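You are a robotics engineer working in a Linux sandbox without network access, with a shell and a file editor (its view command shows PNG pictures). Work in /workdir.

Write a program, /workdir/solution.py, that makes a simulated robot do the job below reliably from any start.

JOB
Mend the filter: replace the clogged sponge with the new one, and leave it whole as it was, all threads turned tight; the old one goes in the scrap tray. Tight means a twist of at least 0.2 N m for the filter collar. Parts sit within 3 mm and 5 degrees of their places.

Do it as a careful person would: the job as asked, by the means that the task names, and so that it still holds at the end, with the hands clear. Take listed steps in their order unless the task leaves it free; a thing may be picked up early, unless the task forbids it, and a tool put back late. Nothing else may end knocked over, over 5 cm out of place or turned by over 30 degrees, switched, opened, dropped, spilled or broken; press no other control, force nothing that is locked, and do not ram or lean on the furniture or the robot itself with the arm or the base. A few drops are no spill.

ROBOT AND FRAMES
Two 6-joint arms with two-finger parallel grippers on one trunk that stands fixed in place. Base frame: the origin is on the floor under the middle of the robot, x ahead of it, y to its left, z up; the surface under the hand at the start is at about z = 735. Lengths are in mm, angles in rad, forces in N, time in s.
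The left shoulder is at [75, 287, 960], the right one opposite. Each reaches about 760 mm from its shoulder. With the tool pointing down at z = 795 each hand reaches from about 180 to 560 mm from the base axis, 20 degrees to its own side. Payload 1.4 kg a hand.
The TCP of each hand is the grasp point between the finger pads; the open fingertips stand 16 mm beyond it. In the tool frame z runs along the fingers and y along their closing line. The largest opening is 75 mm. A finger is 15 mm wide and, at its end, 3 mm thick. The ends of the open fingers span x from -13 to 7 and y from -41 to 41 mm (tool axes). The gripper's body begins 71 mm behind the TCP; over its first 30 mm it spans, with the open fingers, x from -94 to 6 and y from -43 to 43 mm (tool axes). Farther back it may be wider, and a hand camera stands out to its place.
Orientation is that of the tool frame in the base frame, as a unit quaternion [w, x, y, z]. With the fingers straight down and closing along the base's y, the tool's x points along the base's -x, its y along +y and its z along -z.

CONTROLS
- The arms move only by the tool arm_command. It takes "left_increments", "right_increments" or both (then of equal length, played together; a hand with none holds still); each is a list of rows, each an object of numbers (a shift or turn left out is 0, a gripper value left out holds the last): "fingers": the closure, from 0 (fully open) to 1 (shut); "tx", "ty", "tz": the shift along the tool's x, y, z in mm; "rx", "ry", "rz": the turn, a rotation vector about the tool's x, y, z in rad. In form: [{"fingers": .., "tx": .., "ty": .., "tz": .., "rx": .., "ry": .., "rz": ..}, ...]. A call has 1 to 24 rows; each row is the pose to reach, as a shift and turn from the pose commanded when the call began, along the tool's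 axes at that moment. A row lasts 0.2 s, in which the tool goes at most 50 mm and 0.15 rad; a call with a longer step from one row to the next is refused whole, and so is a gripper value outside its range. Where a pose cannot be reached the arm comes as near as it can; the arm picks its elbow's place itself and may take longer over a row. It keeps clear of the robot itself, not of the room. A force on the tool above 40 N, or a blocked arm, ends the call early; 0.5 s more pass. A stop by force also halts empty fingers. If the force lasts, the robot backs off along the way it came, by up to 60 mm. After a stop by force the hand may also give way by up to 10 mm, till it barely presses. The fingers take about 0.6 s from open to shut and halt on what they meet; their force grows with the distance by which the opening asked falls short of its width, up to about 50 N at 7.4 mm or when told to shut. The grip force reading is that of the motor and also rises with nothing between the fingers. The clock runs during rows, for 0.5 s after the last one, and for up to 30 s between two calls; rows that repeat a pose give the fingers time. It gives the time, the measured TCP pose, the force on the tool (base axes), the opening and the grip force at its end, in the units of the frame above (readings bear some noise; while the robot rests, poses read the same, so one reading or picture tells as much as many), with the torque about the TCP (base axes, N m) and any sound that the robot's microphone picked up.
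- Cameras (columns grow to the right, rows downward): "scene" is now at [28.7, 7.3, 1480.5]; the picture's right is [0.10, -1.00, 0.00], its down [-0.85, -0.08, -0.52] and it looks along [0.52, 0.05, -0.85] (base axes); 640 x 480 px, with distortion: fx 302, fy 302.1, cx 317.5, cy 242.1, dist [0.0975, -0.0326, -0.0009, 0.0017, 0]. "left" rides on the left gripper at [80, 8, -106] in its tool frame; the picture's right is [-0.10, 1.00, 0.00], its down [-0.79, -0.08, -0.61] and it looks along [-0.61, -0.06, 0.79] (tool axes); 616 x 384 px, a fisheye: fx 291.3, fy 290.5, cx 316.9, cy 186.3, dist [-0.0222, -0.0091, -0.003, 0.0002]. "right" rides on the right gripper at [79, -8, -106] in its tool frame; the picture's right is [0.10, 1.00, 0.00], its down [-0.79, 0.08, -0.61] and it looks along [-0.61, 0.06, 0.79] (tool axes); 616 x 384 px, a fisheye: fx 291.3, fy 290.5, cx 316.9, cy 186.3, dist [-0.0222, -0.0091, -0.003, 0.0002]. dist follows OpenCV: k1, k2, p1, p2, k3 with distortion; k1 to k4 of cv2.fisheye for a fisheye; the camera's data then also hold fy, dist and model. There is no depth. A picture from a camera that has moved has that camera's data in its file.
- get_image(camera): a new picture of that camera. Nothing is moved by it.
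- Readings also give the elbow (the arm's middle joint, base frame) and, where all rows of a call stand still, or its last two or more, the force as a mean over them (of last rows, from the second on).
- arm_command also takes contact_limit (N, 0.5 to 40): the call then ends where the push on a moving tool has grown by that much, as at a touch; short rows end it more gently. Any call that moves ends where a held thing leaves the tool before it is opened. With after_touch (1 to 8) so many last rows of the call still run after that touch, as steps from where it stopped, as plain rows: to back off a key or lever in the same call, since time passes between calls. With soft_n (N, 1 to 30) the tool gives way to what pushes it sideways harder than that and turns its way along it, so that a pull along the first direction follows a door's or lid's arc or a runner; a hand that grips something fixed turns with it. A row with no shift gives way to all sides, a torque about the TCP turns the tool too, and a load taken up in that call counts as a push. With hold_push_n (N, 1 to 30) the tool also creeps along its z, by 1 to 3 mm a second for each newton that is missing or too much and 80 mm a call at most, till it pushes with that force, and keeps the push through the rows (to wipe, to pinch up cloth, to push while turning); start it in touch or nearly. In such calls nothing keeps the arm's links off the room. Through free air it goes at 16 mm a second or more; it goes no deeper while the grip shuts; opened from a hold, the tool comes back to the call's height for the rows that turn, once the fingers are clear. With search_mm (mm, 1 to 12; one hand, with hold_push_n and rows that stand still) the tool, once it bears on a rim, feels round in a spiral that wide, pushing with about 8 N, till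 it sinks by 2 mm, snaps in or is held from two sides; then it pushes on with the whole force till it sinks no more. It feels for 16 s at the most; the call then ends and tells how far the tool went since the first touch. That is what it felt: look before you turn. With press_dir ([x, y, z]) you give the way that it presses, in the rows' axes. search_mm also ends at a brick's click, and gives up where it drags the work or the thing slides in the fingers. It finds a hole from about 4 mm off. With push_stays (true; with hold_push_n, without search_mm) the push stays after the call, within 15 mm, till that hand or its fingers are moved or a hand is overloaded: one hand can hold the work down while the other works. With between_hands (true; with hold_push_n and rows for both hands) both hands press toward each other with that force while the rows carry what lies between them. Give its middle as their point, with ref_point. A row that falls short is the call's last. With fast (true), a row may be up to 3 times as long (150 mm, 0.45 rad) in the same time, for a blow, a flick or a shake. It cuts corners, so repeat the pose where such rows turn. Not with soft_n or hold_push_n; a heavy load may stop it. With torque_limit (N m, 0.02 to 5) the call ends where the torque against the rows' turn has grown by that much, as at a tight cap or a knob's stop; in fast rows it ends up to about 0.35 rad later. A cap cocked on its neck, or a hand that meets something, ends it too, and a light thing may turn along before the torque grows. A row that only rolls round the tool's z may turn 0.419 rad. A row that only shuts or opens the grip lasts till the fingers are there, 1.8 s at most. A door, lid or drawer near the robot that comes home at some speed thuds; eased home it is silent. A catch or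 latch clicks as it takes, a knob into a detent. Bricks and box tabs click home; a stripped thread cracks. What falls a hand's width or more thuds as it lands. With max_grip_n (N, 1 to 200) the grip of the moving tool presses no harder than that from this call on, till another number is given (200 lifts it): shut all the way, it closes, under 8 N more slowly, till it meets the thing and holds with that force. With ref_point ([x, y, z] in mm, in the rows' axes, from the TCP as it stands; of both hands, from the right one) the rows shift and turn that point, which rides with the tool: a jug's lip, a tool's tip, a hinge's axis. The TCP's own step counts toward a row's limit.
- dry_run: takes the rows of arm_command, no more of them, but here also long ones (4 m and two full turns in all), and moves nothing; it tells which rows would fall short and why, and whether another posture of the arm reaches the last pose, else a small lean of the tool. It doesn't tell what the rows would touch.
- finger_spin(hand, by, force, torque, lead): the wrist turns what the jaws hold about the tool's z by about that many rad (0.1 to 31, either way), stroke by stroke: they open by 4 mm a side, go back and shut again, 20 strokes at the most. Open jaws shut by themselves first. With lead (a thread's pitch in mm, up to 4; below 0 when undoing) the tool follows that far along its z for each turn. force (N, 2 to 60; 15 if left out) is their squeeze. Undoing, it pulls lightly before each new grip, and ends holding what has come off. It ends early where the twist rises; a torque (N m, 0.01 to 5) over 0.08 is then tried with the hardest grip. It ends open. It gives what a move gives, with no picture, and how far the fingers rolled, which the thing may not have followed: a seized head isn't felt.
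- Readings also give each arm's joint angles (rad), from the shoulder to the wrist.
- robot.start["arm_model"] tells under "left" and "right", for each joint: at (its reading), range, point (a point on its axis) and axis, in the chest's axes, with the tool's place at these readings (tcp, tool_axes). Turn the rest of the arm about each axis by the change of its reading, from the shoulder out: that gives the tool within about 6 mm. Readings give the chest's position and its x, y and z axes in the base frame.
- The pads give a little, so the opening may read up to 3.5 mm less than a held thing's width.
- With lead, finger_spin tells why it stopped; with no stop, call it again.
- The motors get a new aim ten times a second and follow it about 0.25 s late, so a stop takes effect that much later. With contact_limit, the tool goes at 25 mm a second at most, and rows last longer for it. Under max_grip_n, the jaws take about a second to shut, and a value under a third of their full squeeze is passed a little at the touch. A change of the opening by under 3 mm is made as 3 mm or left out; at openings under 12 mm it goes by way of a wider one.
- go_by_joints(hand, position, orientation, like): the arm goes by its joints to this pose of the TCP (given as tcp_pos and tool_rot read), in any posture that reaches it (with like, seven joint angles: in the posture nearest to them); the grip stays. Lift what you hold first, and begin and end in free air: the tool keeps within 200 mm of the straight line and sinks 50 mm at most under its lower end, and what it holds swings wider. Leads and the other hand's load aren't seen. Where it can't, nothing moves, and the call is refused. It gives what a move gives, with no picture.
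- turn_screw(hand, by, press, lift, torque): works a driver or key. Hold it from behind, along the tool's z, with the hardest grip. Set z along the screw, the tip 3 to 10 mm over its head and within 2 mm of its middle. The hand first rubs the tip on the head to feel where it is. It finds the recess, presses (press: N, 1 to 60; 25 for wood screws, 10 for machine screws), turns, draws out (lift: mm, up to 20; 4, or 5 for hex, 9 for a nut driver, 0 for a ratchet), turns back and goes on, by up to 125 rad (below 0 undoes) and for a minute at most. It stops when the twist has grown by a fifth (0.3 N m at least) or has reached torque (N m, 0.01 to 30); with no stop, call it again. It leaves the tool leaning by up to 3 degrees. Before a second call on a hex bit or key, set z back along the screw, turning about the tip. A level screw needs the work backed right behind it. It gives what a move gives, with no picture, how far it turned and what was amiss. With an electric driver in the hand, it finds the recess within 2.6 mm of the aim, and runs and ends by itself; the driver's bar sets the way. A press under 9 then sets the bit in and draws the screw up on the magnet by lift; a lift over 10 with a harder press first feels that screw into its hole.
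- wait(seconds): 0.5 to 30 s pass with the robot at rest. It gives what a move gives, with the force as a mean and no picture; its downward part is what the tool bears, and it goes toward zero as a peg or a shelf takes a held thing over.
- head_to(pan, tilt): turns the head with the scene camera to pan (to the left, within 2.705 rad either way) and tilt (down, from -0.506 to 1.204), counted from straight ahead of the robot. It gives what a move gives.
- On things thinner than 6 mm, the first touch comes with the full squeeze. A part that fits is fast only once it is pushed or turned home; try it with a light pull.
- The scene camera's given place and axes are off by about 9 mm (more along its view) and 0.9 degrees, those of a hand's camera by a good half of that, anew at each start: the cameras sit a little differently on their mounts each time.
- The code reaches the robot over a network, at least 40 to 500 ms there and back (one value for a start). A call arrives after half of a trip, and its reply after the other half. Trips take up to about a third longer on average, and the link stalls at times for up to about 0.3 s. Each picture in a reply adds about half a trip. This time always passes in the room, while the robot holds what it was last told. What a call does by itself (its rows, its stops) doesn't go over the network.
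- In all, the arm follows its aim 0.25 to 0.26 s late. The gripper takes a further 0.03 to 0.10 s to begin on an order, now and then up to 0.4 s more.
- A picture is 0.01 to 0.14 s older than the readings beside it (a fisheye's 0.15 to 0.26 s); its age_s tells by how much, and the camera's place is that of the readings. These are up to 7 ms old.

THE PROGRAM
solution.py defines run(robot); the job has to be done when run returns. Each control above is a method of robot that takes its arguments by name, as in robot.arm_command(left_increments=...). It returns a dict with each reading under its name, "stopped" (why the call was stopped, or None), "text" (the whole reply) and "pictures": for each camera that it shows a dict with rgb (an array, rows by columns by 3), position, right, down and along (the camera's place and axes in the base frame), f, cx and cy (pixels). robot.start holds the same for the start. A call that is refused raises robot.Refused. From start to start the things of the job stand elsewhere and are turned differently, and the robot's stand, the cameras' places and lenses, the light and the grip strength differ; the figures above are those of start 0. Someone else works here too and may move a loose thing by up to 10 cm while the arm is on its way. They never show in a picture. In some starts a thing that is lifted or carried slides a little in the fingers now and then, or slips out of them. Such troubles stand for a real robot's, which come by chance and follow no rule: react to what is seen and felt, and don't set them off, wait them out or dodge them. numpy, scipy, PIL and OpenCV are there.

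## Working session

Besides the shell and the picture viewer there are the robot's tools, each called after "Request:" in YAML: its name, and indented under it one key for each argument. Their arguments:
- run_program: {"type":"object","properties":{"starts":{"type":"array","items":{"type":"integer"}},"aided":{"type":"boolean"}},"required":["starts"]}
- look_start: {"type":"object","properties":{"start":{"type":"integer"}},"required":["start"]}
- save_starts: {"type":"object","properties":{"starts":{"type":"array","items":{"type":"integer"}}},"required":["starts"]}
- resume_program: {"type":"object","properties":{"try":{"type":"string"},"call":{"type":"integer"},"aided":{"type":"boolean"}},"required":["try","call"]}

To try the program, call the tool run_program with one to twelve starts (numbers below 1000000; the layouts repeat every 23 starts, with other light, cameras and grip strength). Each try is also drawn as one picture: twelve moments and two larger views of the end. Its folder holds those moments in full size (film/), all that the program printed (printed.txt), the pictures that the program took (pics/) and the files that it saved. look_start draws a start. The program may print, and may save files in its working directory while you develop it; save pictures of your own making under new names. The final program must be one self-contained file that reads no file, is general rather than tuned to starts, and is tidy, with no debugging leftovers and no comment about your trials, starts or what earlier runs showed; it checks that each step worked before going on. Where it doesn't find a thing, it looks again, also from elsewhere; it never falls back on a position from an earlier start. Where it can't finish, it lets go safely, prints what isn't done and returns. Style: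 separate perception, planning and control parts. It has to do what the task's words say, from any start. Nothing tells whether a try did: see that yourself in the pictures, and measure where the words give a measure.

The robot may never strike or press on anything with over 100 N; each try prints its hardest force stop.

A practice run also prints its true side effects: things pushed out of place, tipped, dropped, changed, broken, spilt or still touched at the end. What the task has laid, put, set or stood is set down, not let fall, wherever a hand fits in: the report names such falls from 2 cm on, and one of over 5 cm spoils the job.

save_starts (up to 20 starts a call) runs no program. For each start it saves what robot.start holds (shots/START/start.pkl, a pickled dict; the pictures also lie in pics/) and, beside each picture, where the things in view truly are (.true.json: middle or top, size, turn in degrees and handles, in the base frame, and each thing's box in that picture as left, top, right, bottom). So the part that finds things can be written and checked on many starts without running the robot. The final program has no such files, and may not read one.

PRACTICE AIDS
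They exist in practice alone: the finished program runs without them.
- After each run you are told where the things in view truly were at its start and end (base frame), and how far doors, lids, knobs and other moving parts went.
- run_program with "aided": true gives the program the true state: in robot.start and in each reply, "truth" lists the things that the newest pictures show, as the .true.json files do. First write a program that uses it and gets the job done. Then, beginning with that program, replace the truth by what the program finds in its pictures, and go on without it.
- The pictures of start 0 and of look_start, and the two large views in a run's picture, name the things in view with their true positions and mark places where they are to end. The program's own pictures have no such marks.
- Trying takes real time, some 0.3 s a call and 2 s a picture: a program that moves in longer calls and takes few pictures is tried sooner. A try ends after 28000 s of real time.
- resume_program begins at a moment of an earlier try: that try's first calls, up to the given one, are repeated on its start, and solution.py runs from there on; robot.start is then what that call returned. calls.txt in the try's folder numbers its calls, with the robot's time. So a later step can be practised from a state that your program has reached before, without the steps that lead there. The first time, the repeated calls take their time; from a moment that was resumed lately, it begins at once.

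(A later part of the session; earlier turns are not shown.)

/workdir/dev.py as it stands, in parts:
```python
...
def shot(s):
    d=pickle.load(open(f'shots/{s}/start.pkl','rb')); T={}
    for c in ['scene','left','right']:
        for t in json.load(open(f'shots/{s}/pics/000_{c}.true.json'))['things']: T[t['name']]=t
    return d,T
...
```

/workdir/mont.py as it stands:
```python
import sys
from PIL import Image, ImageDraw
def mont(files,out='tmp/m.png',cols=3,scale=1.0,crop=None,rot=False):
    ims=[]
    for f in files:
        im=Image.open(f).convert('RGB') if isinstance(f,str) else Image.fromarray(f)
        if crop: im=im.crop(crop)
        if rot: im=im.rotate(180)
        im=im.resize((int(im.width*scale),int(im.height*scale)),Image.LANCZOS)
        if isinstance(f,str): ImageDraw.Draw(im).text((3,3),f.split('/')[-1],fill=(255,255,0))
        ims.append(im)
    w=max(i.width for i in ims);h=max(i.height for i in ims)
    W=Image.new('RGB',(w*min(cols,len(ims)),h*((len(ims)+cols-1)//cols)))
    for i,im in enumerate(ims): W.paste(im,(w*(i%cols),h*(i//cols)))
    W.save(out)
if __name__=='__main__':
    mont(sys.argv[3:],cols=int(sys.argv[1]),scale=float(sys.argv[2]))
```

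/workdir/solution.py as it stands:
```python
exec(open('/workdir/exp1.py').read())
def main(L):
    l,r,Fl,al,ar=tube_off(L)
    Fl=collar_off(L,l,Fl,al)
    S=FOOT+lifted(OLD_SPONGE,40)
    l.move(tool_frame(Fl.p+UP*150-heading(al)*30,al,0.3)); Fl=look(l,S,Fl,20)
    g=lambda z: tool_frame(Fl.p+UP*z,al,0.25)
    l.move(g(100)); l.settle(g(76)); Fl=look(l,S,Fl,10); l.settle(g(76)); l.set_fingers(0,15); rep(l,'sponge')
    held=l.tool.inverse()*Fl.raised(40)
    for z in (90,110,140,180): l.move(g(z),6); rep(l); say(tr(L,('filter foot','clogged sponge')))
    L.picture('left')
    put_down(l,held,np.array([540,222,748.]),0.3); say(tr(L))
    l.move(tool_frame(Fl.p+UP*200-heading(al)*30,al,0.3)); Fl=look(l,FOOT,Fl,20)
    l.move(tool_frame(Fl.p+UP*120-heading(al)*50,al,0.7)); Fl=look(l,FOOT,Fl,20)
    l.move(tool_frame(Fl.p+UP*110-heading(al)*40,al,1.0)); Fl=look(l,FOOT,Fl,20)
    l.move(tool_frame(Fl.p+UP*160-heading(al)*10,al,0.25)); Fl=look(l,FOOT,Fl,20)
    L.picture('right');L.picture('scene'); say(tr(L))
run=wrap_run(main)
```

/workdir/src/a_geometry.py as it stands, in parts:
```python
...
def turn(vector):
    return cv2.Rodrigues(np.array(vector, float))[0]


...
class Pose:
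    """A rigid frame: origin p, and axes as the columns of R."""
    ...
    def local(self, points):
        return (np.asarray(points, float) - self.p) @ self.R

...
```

```bash
cd /workdir; cut -c1-170 runs/015_start0/dbg.txt | tail -n +11 | head -120
```

```text
[23] grip left [416.2  44.2 922.7] lead [ 3.  6.  7. -7.  5.  4.] e4 F [-3.5  2.4 -0.3] T [2. 1. 5.] w 20.2 50.3
[24] f22 left [417.3  44.3 926.3] lead [  1. -73. -28.   1.  -2.   1.] e41 F [ -0.3  -0.1 -12.1] T [  6. -12.   0.] w 20.2 49.6
[24]  right [405.    5.7 770.5] lead [  1.  83.  49.  16. 163. -37.] e75 F [-5.2 -3.1 18.2] T [  6. -16. -10.] w 0.0 38.0
[24] foot[433, 51, 805]y-53t0
[25] f28 left [417.2  44.  926.4] lead [  1. -71. -33.   5.  -1.   1.] e41 F [ -3.8   3.4 -14.3] T [  7. -20.   4.] w 20.2 49.4
[25]  right [404.9   6.1 770.6] lead [  1.  80.  57.   8. 166. -34.] e75 F [-2.3 -1.9 18.9] T [ 5. -8. -3.] w 0.0 38.7
[25] foot[433, 51, 805]y-53t0
[26] TEXT ['heard: pop']
[26] f34 left [426.9  37.  975.5] lead [ 0.  5. 32. -6. -3.  1.] e13 F [ 1.7 -0.8  1.3] T [ 3. -3.  5.] w 20.2 50.2
[26]  right [405.    6.3 770.4] lead [  1.  78.  58.   8. 168. -36.] e75 F [-2.6 -2.7 17.3] T [ 8. -4. -1.] w 0.0 38.2
[26] foot[434, 52, 805]y-53t0
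[29] TEXT ['right hand out of reach, approached as far as the arm can: row 3 (row 3: the arm would meet the other arm; short by 13.0 mm and 0.052 rad)']
[29] foot[434, 52, 805]y-53t0 new[517, -157, 769]y90t0 collar[434, 52, 842]y-53t0 tube[446, 43, 946]y-54t7 clogged[434, 52, 809]y-53t0
[30] held [11.  -0.4 70.1] [10.7  0.1 73. ] [ -8.   -0.  -56.7] [-10.7  -0.7 -56.3] 0.6286888064538805
[35] down left [397.2 271.2 816.7] lead [ 1. 11. 13. -7. -0.  2.] e8 F [-0.3  0.9  4. ] T [ 4. 12. -3.] w 19.8 49.4
[35] tube[412, 274, 787]y-27t2
[37] tube[413, 273, 786]y-27t0
[39] look left [418.3  44.9 743.5] [-0.1  0.4] -> [417.9  45.9 743.7] [-0.1  0.3] q0.82 226 off [  0.   12.3 -17.8  92.2  -8.6  -8.1] foot[434, 52, 805]y-53t0
[41] collar [ 0.2  0.6 90. ] 0.6181929919573533 0.7696781394301986
[42] TEXT ['left hand out of reach, approached as far as the arm can: row 4 (row 4: the arm would meet the other arm; short by 16.0 mm and 0.035 rad)']
[43] TEXT ['left hand out of reach, approached as far as the arm can: row 4 (row 4: the arm would meet the other arm; short by 9.0 mm and 0.017 rad)']
[44] TEXT ['left hand out of reach, approached as far as the arm can: row 4 (row 4: the arm would meet the other arm; short by 10.0 mm and 0.017 rad)']
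[45] grip left [424.2  42.5 861.6] lead [  2.   5.   7.  13. -13. -10.] e8 F [ 4.5 -1.7  1.6] T [14. 35. 17.] w 39.1 49.6
[46] TEXT ['left hand out of reach, approached as far as the arm can: row 1 (row 1: the arm would meet the other arm; short by 25.0 mm and 0.052 rad)']
[47] turned left [422.7  41.5 861.2] lead [  -7.  151.  -24.  149.  492. 2506.] e69 F [ 6.3 -2.3  4.2] T [-20. -32. -22.] w 38.9 50.5
[47] foot[443, 48, 805]y-50t0 collar[443, 48, 842]y-38t0
[48] TEXT ['left hand out of reach, approached as far as the arm can: row 9 (row 9: joint 6 at its end (1 is at the shoulder); short by 2.0 mm and 0.105 rad)']
[50] TEXT ['left hand out of reach, approached as far as the arm can: row 1 (row 1: joint 6 at its end (1 is at the shoulder); short by 6.0 mm and 0.122 rad)']
[51] collar [ 0.7 -0.1 90.1] 0.6014684617847348 0.7846891010312407
[55] grip left [408.9  66.2 853.4] lead [  2.   6.  11. -14.   2.  -8.] e5 F [-1.2  1.2  2.7] T [-20.   1.   5.] w 43.2 50.4
[56] TEXT ['left hand out of reach, approached as far as the arm can: row 23 (row 23: the arm would meet the other arm; short by 1.0 mm and 0.087 rad)']
[57] TEXT ['left hand out of reach, approached as far as the arm can: row 1 (row 1: the arm would meet the other arm; short by 1.0 mm and 0.105 rad)']
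[57] turned left [406.6  62.3 851.6] lead [ 13. 104. -68.  93.  41. 457.] e29 F [-5.2  7.4 12.3] T [-50.  -8. -13.] w 43.2 50.0
[57] foot[423, 70, 805]y-96t0 collar[423, 70, 843]y36t0
[58] TEXT ['left hand out of reach, approached as far as the arm can: row 1 (row 1: the arm would meet the other arm; short by 7.0 mm and 0.105 rad)']
[59] TEXT ["left hand out of reach, approached as far as the arm can: row 1 (row 1: the arm can't take that pose from this posture; short by 0.0 mm and 0.07 rad)"]
[62] collar [ 2.2  1.2 92.5] 0.5585629772433217 0.7129689469551667
[66] grip left [411.2  71.8 848.4] lead [ 1.  7.  6. -5. -4. -1.] e5 F [2.5 6.1 0.7] T [-2. 28. 29.] w 49.9 49.5
[67] TEXT ['left hand out of reach, approached as far as the arm can: row 10 (row 10: the arm would meet the other arm; short by 4.0 mm and 0.14 rad)']
[68] turned left [394.5  53.4 847.7] lead [ -15.  150. -174.  255.  381. 1869.] e26 F [1.1 5.2 4.7] T [ -86. -121.  -85.] w 50.6 50.1
[68] foot[415, 57, 805]y-58t0 collar[415, 58, 843]y74t0
[69] TEXT ['left hand out of reach, approached as far as the arm can: row 14 (row 14: joint 6 at its end (1 is at the shoulder); short by 2.0 mm and 0.122 rad)']
[71] TEXT ['left hand out of reach, approached as far as the arm can: row 1 (row 1: joint 6 at its end (1 is at the shoulder); short by 7.0 mm and 0.122 rad)']
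[72] collar [ 0.5  0.5 91.6] 0.5557995482314935 0.7556663455575925
[73] TEXT ['left hand out of reach, approached as far as the arm can: row 5 (row 5: the arm would meet the other arm; short by 3.0 mm and 0.035 rad)']
[74] TEXT ['left hand out of reach, approached as far as the arm can: row 1 (row 1: the arm would meet the other arm; short by 25.0 mm and 0.105 rad)']
[75] TEXT ['left hand out of reach, approached as far as the arm can: row 1 (row 1: the arm would meet the other arm; short by 26.0 mm and 0.105 rad)']
[76] grip left [405.5  42.6 892.8] lead [-22.  69.  50.  37. 131.   5.] e61 F [-2.1  1.  -2.4] T [7. 0. 7.] w 0.0 39.0
[77] TEXT ['left hand out of reach, approached as far as the arm can: row 6 (row 6: the arm would meet the other arm; short by 1.0 mm and 0.052 rad)']
[78] turned left [416.3  28.9 880.4] lead [  29.  196. -132.  292.  579. 2094.] e63 F [ 6.8 -2.9  1. ] T [ -9.   3. -14.] w 0.0 38.5
[78] foot[438, 116, 805]y-134t0 collar[438, 116, 843]y26t0
[79] TEXT ['left hand out of reach, approached as far as the arm can: row 12 (row 12: joint 6 at its end (1 is at the shoulder); short by 4.0 mm and 0.157 rad)']
[81] TEXT ['left hand out of reach, approached as far as the arm can: row 1 (row 1: joint 6 at its end (1 is at the shoulder); short by 5.0 mm and 0.122 rad)']
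[82] collar [-0.8 -1.1 92.8] 0.03140503566701624 0.10374597496683753
[83] TEXT ['left hand out of reach, approached as far as the arm can: row 5 (row 5: the arm would meet the other arm; short by 7.0 mm and 0.157 rad)']
[84] TEXT ['left hand out of reach, approached as far as the arm can: row 1 (row 1: the arm would meet the other arm; short by 6.0 mm and 0.105 rad)']
[85] TEXT ['left hand out of reach, approached as far as the arm can: row 1 (row 1: the arm would meet the other arm; short by 6.0 mm and 0.105 rad)']
[86] grip left [418.8  42.4 902.7] lead [ 1.  6.  4. 27.  3.  2.] e9 F [ 4.5 -1.7  1.1] T [ 2.  7. -4.] w 0.0 34.2
[87] foot[438, 116, 805]y-134t0 collar[438, 116, 843]y26t0
[88] held [ 2.4 -6.5 56.7] [-0.3  0.1 -1. ] 0.09149982034276284
[93] down left [381.2 177.2 796.7] lead [ 1.  6. 18. -7.  2.  1.] e9 F [1.2 0.2 1.8] T [-3.  1.  2.] w 0.0 34.1
[95] foot[433, 88, 805]y-133t0 collar[433, 88, 843]y28t0
[97] look left [415.8  81.2 744.5] [0.3 0.9] -> [416.7  82.6 744.5] [0.1 0.6] q0.77 198 off [  0.   10.9 -14.8  91.5  -8.3 -27.8] foot[433, 88, 805]y-133t0
[102] look left [415.9  82.  743.5] [-0.   0.5] -> [415.4  82.9 743.7] [-0.   0.4] q0.73 313 off [  0.    8.6 -11.8  91.9  -6.1 -27. ] foot[433, 88, 805]y-133t0
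[104] sponge left [415.1  82.7 819.7] lead [ 2.  7.  5. -4.  5.  6.] e5 F [-1.9  2.4  0.1] T [-5. -1. -8.] w 50.8 11.7
[105]  left [409.1  86.8 824.1] lead [  1. -21.  -7.   7.   0.   1.] e11 F [-4.5  2.7 -6.1] T [ -3. -10.  -1.] w 50.8 11.2
[105] foot[426, 91, 807]y-132t2 clogged[426, 92, 812]y133t2
[106]  left [411.3  85.5 838.3] lead [  1. -21.  -7.   7.  -0.  -1.] e11 F [ 1.4 -1.  -6.2] T [ 0. -5.  0.] w 50.6 10.8
[106] foot[428, 90, 820]y-131t2 clogged[428, 90, 825]y133t2
[107]  left [412.3  85.  871.5] lead [ -0. -21.  -7.   7.  -3.  -3.] e11 F [ 3.9 -1.2 -6.4] T [ 1. -6. -2.] w 50.6 10.8
[107] foot[429, 90, 852]y-131t2 clogged[429, 90, 857]y133t2
[108]  left [414.   84.2 918.6] lead [ -0. -18.  -7.   7.  -4.  -1.] e9 F [ 4.2 -1.9 -5.8] T [-3. -4.  1.] w 50.6 10.7
[108] foot[430, 89, 899]y-131t1 clogged[430, 89, 904]y133t1
[115] down left [552.6 219.1 797.3] lead [-5.  6. -1.  7.  5.  1.] e5 F [-1.1 -0.1 23.2] T [-88.  19.  13.] w 51.5 12.1
[117] foot[563, 221, 809]y-108t0 new[517, -157, 769]y90t0 collar[563, 221, 847]y53t0 tube[413, 273, 786]y-27t0 clogged[563, 222, 813]y152t0
[119] look left [437.5  68.4 759.6] [0.  0.2] -> [436.6  69.5 759. ] [0.  0.2] q0.03 131 off [  0.    4.7  -4.1  88.4  -4.4 -24. ] foot[562, 212, 809]y-109t0
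[121] look left [448.1  92.8 789.2] [-1.7  1.5] -> [446.4  94.7 788.1] [-1.6  1.2] q0.11 199 off [ -0.9   1.9   0.8  91.8  -5.3 -32.2] foot[562, 212, 809]y-109t0
[123] look left [432.9 122.2 808. ] [ 2.2 -0.4] -> [432.7 124.3 808. ] [ 1.9 -0.4] q0.22 197 off [ -4.7  -3.8  11.   83.2  -6.4 -36.3] foot[562, 212, 809]y-109t0
[125] look left [471.2 135.7 836.7] [ 0.8 -1.3] -> [472.1 133.1 836.5] [ 0.5 -1. ] q0.14 149 off [ -2.9  -6.2  16.5  74.5 -11.  -43. ] foot[562, 212, 809]y-109t0
[127] foot[562, 212, 809]y-109t0 new[517, -157, 769]y90t0 collar[562, 212, 847]y54t0 tube[413, 273, 786]y-27t0 clogged[562, 210, 813]y154t0
```

```bash
cd /workdir && for d in runs/*; do echo $d $(stat -c '%y' $d/solution.py | cut -c12-19) $(stat -c '%y' $d/film.png | cut -c12-19) $(stat -c '%y' $d/dbg.txt 2>/dev/null| cut -c12-19) $(tail -1 $d/calls.txt | cut -c1-60); done; head -20 runs/015_start0/calls.txt | cut -c1-150; ls -la --time-style=full-iso runs/015_start0/pics | head -30; nproc; uptime
```

```text
runs/002_start1
runs/004_start0 06:20:03 00:00:00 30 29.0 s get_image
runs/005_start0 06:27:27 00:00:00 79 96.3 s get_image
runs/005_start19 06:27:28 00:00:00 79 115.3 s get_image
runs/006_start0 06:35:10 00:00:00 73 182.2 s arm_command
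runs/006_start11 06:35:10 00:00:00 73 182.0 s arm_command
runs/007_start0 06:40:37 00:00:00 11 33.9 s get_image
runs/007_start12 06:40:37 00:00:00 11 33.9 s get_image
runs/007_start19 06:40:38 00:00:00 6 21.2 s arm_command
runs/008_start0 06:42:07 00:00:00 91 223.8 s get_image
runs/008_start12 06:42:04 00:00:00 85 206.9 s get_image
runs/008_start19 06:42:05 00:00:00 92 258.4 s get_image
runs/009_start0 06:53:09 00:00:00 06:57:00 45 60.5 s get_image
runs/010_start0 07:02:33 00:00:00 07:09:49 64 92.6 s get_image
runs/011_start0 07:13:53 00:00:00 07:20:41 67 109.7 s go_by_joints
runs/012_start0 07:22:32 00:00:00 07:22:44 27 39.9 s get_image
runs/013_start0 07:27:14 00:00:00 07:31:27 46 53.5 s get_image
runs/014_start0 07:33:59 00:00:00 07:53:13 206 351.8 s get_image
runs/015_start0 07:56:09 00:00:00 08:07:27 127 219.4 s get_image
1 2.4 s arm_command
2 2.5 s get_image
3 5.7 s arm_command
4 5.9 s get_image
5 6.4 s get_image
6 6.7 s get_image
7 10.1 s arm_command
8 10.2 s get_image
9 12.4 s arm_command
10 12.4 s get_image
11 14.9 s arm_command
12 17.3 s arm_command
13 19.7 s arm_command
14 19.7 s get_image
15 22.3 s arm_command
16 23.9 s arm_command
17 26.5 s arm_command
18 26.5 s get_image
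19 28.3 s arm_command
20 30.5 s arm_command
total 9976
drwxr-xr-x 2 agent agent   4096 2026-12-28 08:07:27.800380654 +0000 .
drwxr-xr-x 4 agent agent   4096 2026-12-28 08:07:59.103557861 +0000 ..
-rw-r--r-- 1 agent agent    274 1970-01-01 00:00:00.000000000 +0000 000_left.json
-rw-r--r-- 1 agent agent 318321 1970-01-01 00:00:00.000000000 +0000 000_left.png
-rw-r--r-- 1 agent agent    270 1970-01-01 00:00:00.000000000 +0000 000_right.json
-rw-r--r-- 1 agent agent 383819 1970-01-01 00:00:00.000000000 +0000 000_right.png
-rw-r--r-- 1 agent agent    272 1970-01-01 00:00:00.000000000 +0000 000_scene.json
-rw-r--r-- 1 agent agent 408200 1970-01-01 00:00:00.000000000 +0000 000_scene.png
-rw-r--r-- 1 agent agent    273 1970-01-01 00:00:00.000000000 +0000 002_left.json
-rw-r--r-- 1 agent agent 332190 1970-01-01 00:00:00.000000000 +0000 002_left.png
-rw-r--r-- 1 agent agent    274 1970-01-01 00:00:00.000000000 +0000 005_right.json
-rw-r--r-- 1 agent agent 389485 1970-01-01 00:00:00.000000000 +0000 005_right.png
-rw-r--r-- 1 agent agent    273 1970-01-01 00:00:00.000000000 +0000 006_left.json
-rw-r--r-- 1 agent agent 330710 1970-01-01 00:00:00.000000000 +0000 006_left.png
-rw-r--r-- 1 agent agent    274 1970-01-01 00:00:00.000000000 +0000 007_right.json
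-rw-r--r-- 1 agent agent 389177 1970-01-01 00:00:00.000000000 +0000 007_right.png
-rw-r--r-- 1 agent agent    274 1970-01-01 00:00:00.000000000 +0000 009_right.json
-rw-r--r-- 1 agent agent 383481 1970-01-01 00:00:00.000000000 +0000 009_right.png
-rw-r--r-- 1 agent agent    271 1970-01-01 00:00:00.000000000 +0000 012_right.json
-rw-r--r-- 1 agent agent 383064 1970-01-01 00:00:00.000000000 +0000 012_right.png
-rw-r--r-- 1 agent agent    271 1970-01-01 00:00:00.000000000 +0000 017_right.json
-rw-r--r-- 1 agent agent 375294 1970-01-01 00:00:00.000000000 +0000 017_right.png
-rw-r--r-- 1 agent agent    273 1970-01-01 00:00:00.000000000 +0000 022_left.json
-rw-r--r-- 1 agent agent 333805 1970-01-01 00:00:00.000000000 +0000 022_left.png
-rw-r--r-- 1 agent agent    272 1970-01-01 00:00:00.000000000 +0000 025_left.json
-rw-r--r-- 1 agent agent 327946 1970-01-01 00:00:00.000000000 +0000 025_left.png
-rw-r--r-- 1 agent agent    270 1970-01-01 00:00:00.000000000 +0000 037_left.json
-rw-r--r-- 1 agent agent 331697 1970-01-01 00:00:00.000000000 +0000 037_left.png
-rw-r--r-- 1 agent agent    274 1970-01-01 00:00:00.000000000 +0000 049_left.json
2
 08:08:13 up  2:05,  0 users,  load average: 0.14, 0.04, 0.01stat: cannot statx 'runs/002_start1/solution.py': No such file or directory
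stat: cannot statx 'runs/002_start1/film.png': No such file or directory
tail: cannot open 'runs/002_start1/calls.txt' for reading: No such file or directory
```

```bash
cd /workdir && ./py - <<'EOF'
from dev import *
for s in range(23):
    d,T=shot(s); b=T['filter work board']; yaw=np.radians(b['yaw']+90); B=Pose([*b['centre'][:2],744],turn(UP*yaw))
    f=lambda n:(B.local(T[n].get('centre'))[:2].round() if n in T else None)
    L=T.get('filter leaflet')
    print(s,b['centre'][:2],b['yaw']+90,b['size'][:2],'leaf',L and (B.local(L['centre']).round(),L['size'],L['yaw']-b['yaw'],L['tilt']),'foot',f('filter foot'),'tray',f('scrap tray'),'new',f('new sponge'),d['left_tcp_pos'],np.round(d['head pan, tilt'],2))
mont([f'shots/{s}/pics/000_scene.png' for s in (1,5,6,11,18,8,3,14,20)],cols=3,scale=0.8)
EOF
```

```text
0 [601.0, 47.0] 0.0 [550.0, 620.0] leaf None foot [-168.    4.] tray [-48. 180.] new [ -84. -204.] [250.8, 107.2, 1021.1] [0.1  1.02]
1 [526.0, 33.0] 1.0 [550.0, 620.0] leaf None foot [-30. -10.] tray [-50. 180.] new [-123. -152.] [250.8, 106.1, 1020.8] [0.04 1.  ]
2 [514.0, -45.0] -2.0 [550.0, 620.0] leaf (array([159.,  -0., 133.]), [420.0, 193.0, 265.0], 0.0, 0) foot [-178.  -43.] tray [-50. 179.] new [ -64. -215.] [307.1, 303.1, 1021.4] [0.02 1.1 ]
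3 [514.0, 4.0] -1.0 [550.0, 620.0] leaf (array([159.,  -1., 133.]), [420.0, 193.0, 265.0], 0.0, 0) foot [-166. -119.] tray [-49. 180.] new [  -0. -206.] [269.8, 64.8, 1020.4] [0.04 1.07]
4 [504.0, -97.0] 4.0 [550.0, 620.0] leaf (array([158.,  -1., 133.]), [420.0, 193.0, 265.0], 0.0, 0) foot [-69. -19.] tray [-49. 181.] new [-138. -170.] [307.0, 298.4, 1016.1] [-0.45  0.94]
5 [361.0, -335.0] -45.0 [550.0, 620.0] leaf (array([159.,   1., 133.]), [420.0, 193.0, 265.0], 0.0, 0) foot [-185.   10.] tray [-50. 180.] new None [398.7, 297.9, 883.6] [-0.57  1.19]
6 [374.0, 279.0] 46.0 [550.0, 620.0] leaf (array([159.,  -1., 133.]), [420.0, 193.0, 265.0], 0.0, 0) foot [-172.   15.] tray [-49. 180.] new [  10. -139.] [312.3, 328.1, 1018.7] [0.37 1.14]
7 [508.0, 35.0] 0.0 [550.0, 620.0] leaf (array([159.,   1., 133.]), [420.0, 193.0, 265.0], 0.0, 0) foot [-133.  -15.] tray [-51. 180.] new [ -58. -188.] [304.6, 146.4, 1019.5] [0.15 1.08]
8 [455.0, 121.0] 2.0 [550.0, 620.0] leaf (array([158.,   1., 133.]), [420.0, 193.0, 265.0], 0.0, 0) foot [-38. -32.] tray [-52. 180.] new [-157.  -52.] [276.8, 185.9, 1019.8] [0.36 1.06]
9 [462.0, -28.0] 1.0 [550.0, 620.0] leaf (array([159.,   0., 133.]), [420.0, 193.0, 265.0], 0.0, 0) foot [-40.  45.] tray [-50. 181.] new [  -2. -131.] [298.2, 144.6, 1021.6] [-0.03  1.04]
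10 [550.0, -100.0] 1.0 [550.0, 620.0] leaf None foot [-157.  -14.] tray [-50. 180.] new [  13. -203.] [309.0, 301.9, 1016.2] [-0.13  1.03]
11 [590.0, -88.0] -44.0 [550.0, 620.0] leaf None foot [-185.    7.] tray None new [ -18. -234.] [259.8, 97.3, 1019.7] [-0.06  0.98]
12 [550.0, -31.0] 0.0 [550.0, 620.0] leaf None foot [-168.   19.] tray [-50. 180.] new [-12. -91.] [260.4, 86.2, 1021.3] [0.03 1.06]
13 [554.0, -92.0] -2.0 [550.0, 620.0] leaf None foot [-133.   34.] tray [-49. 180.] new [ -71. -199.] [265.3, 56.0, 1021.4] [-0.18  1.04]
14 [469.0, -112.0] 1.0 [550.0, 620.0] leaf (array([158.,  -2., 133.]), [420.0, 193.0, 265.0], 0.0, 0) foot [-37.  13.] tray [-49. 180.] new [ -92. -190.] [268.0, 70.7, 1020.9] [-0.29  1.04]
15 [518.0, 74.0] 0.0 [550.0, 620.0] leaf None foot [-166.   23.] tray [-51. 180.] new [-101. -158.] [292.7, 264.9, 1019.0] [0.23 1.07]
16 [507.0, -29.0] -3.0 [550.0, 620.0] leaf (array([158.,   0., 133.]), [420.0, 193.0, 265.0], 0.0, 0) foot [-105.  -15.] tray [-51. 180.] new [-113. -197.] [254.4, 94.2, 1021.0] [0.05 1.07]
17 [517.0, -84.0] 0.0 [550.0, 620.0] leaf (array([159.,  -1., 133.]), [420.0, 193.0, 265.0], 0.0, 0) foot [-185.   32.] tray [-49. 180.] new [-61. -31.] [262.3, 68.4, 1021.4] [0.   1.11]Traceback (most recent call last):
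  File "<stdin>", line 3, in <module>
KeyError: 'filter work board'
```

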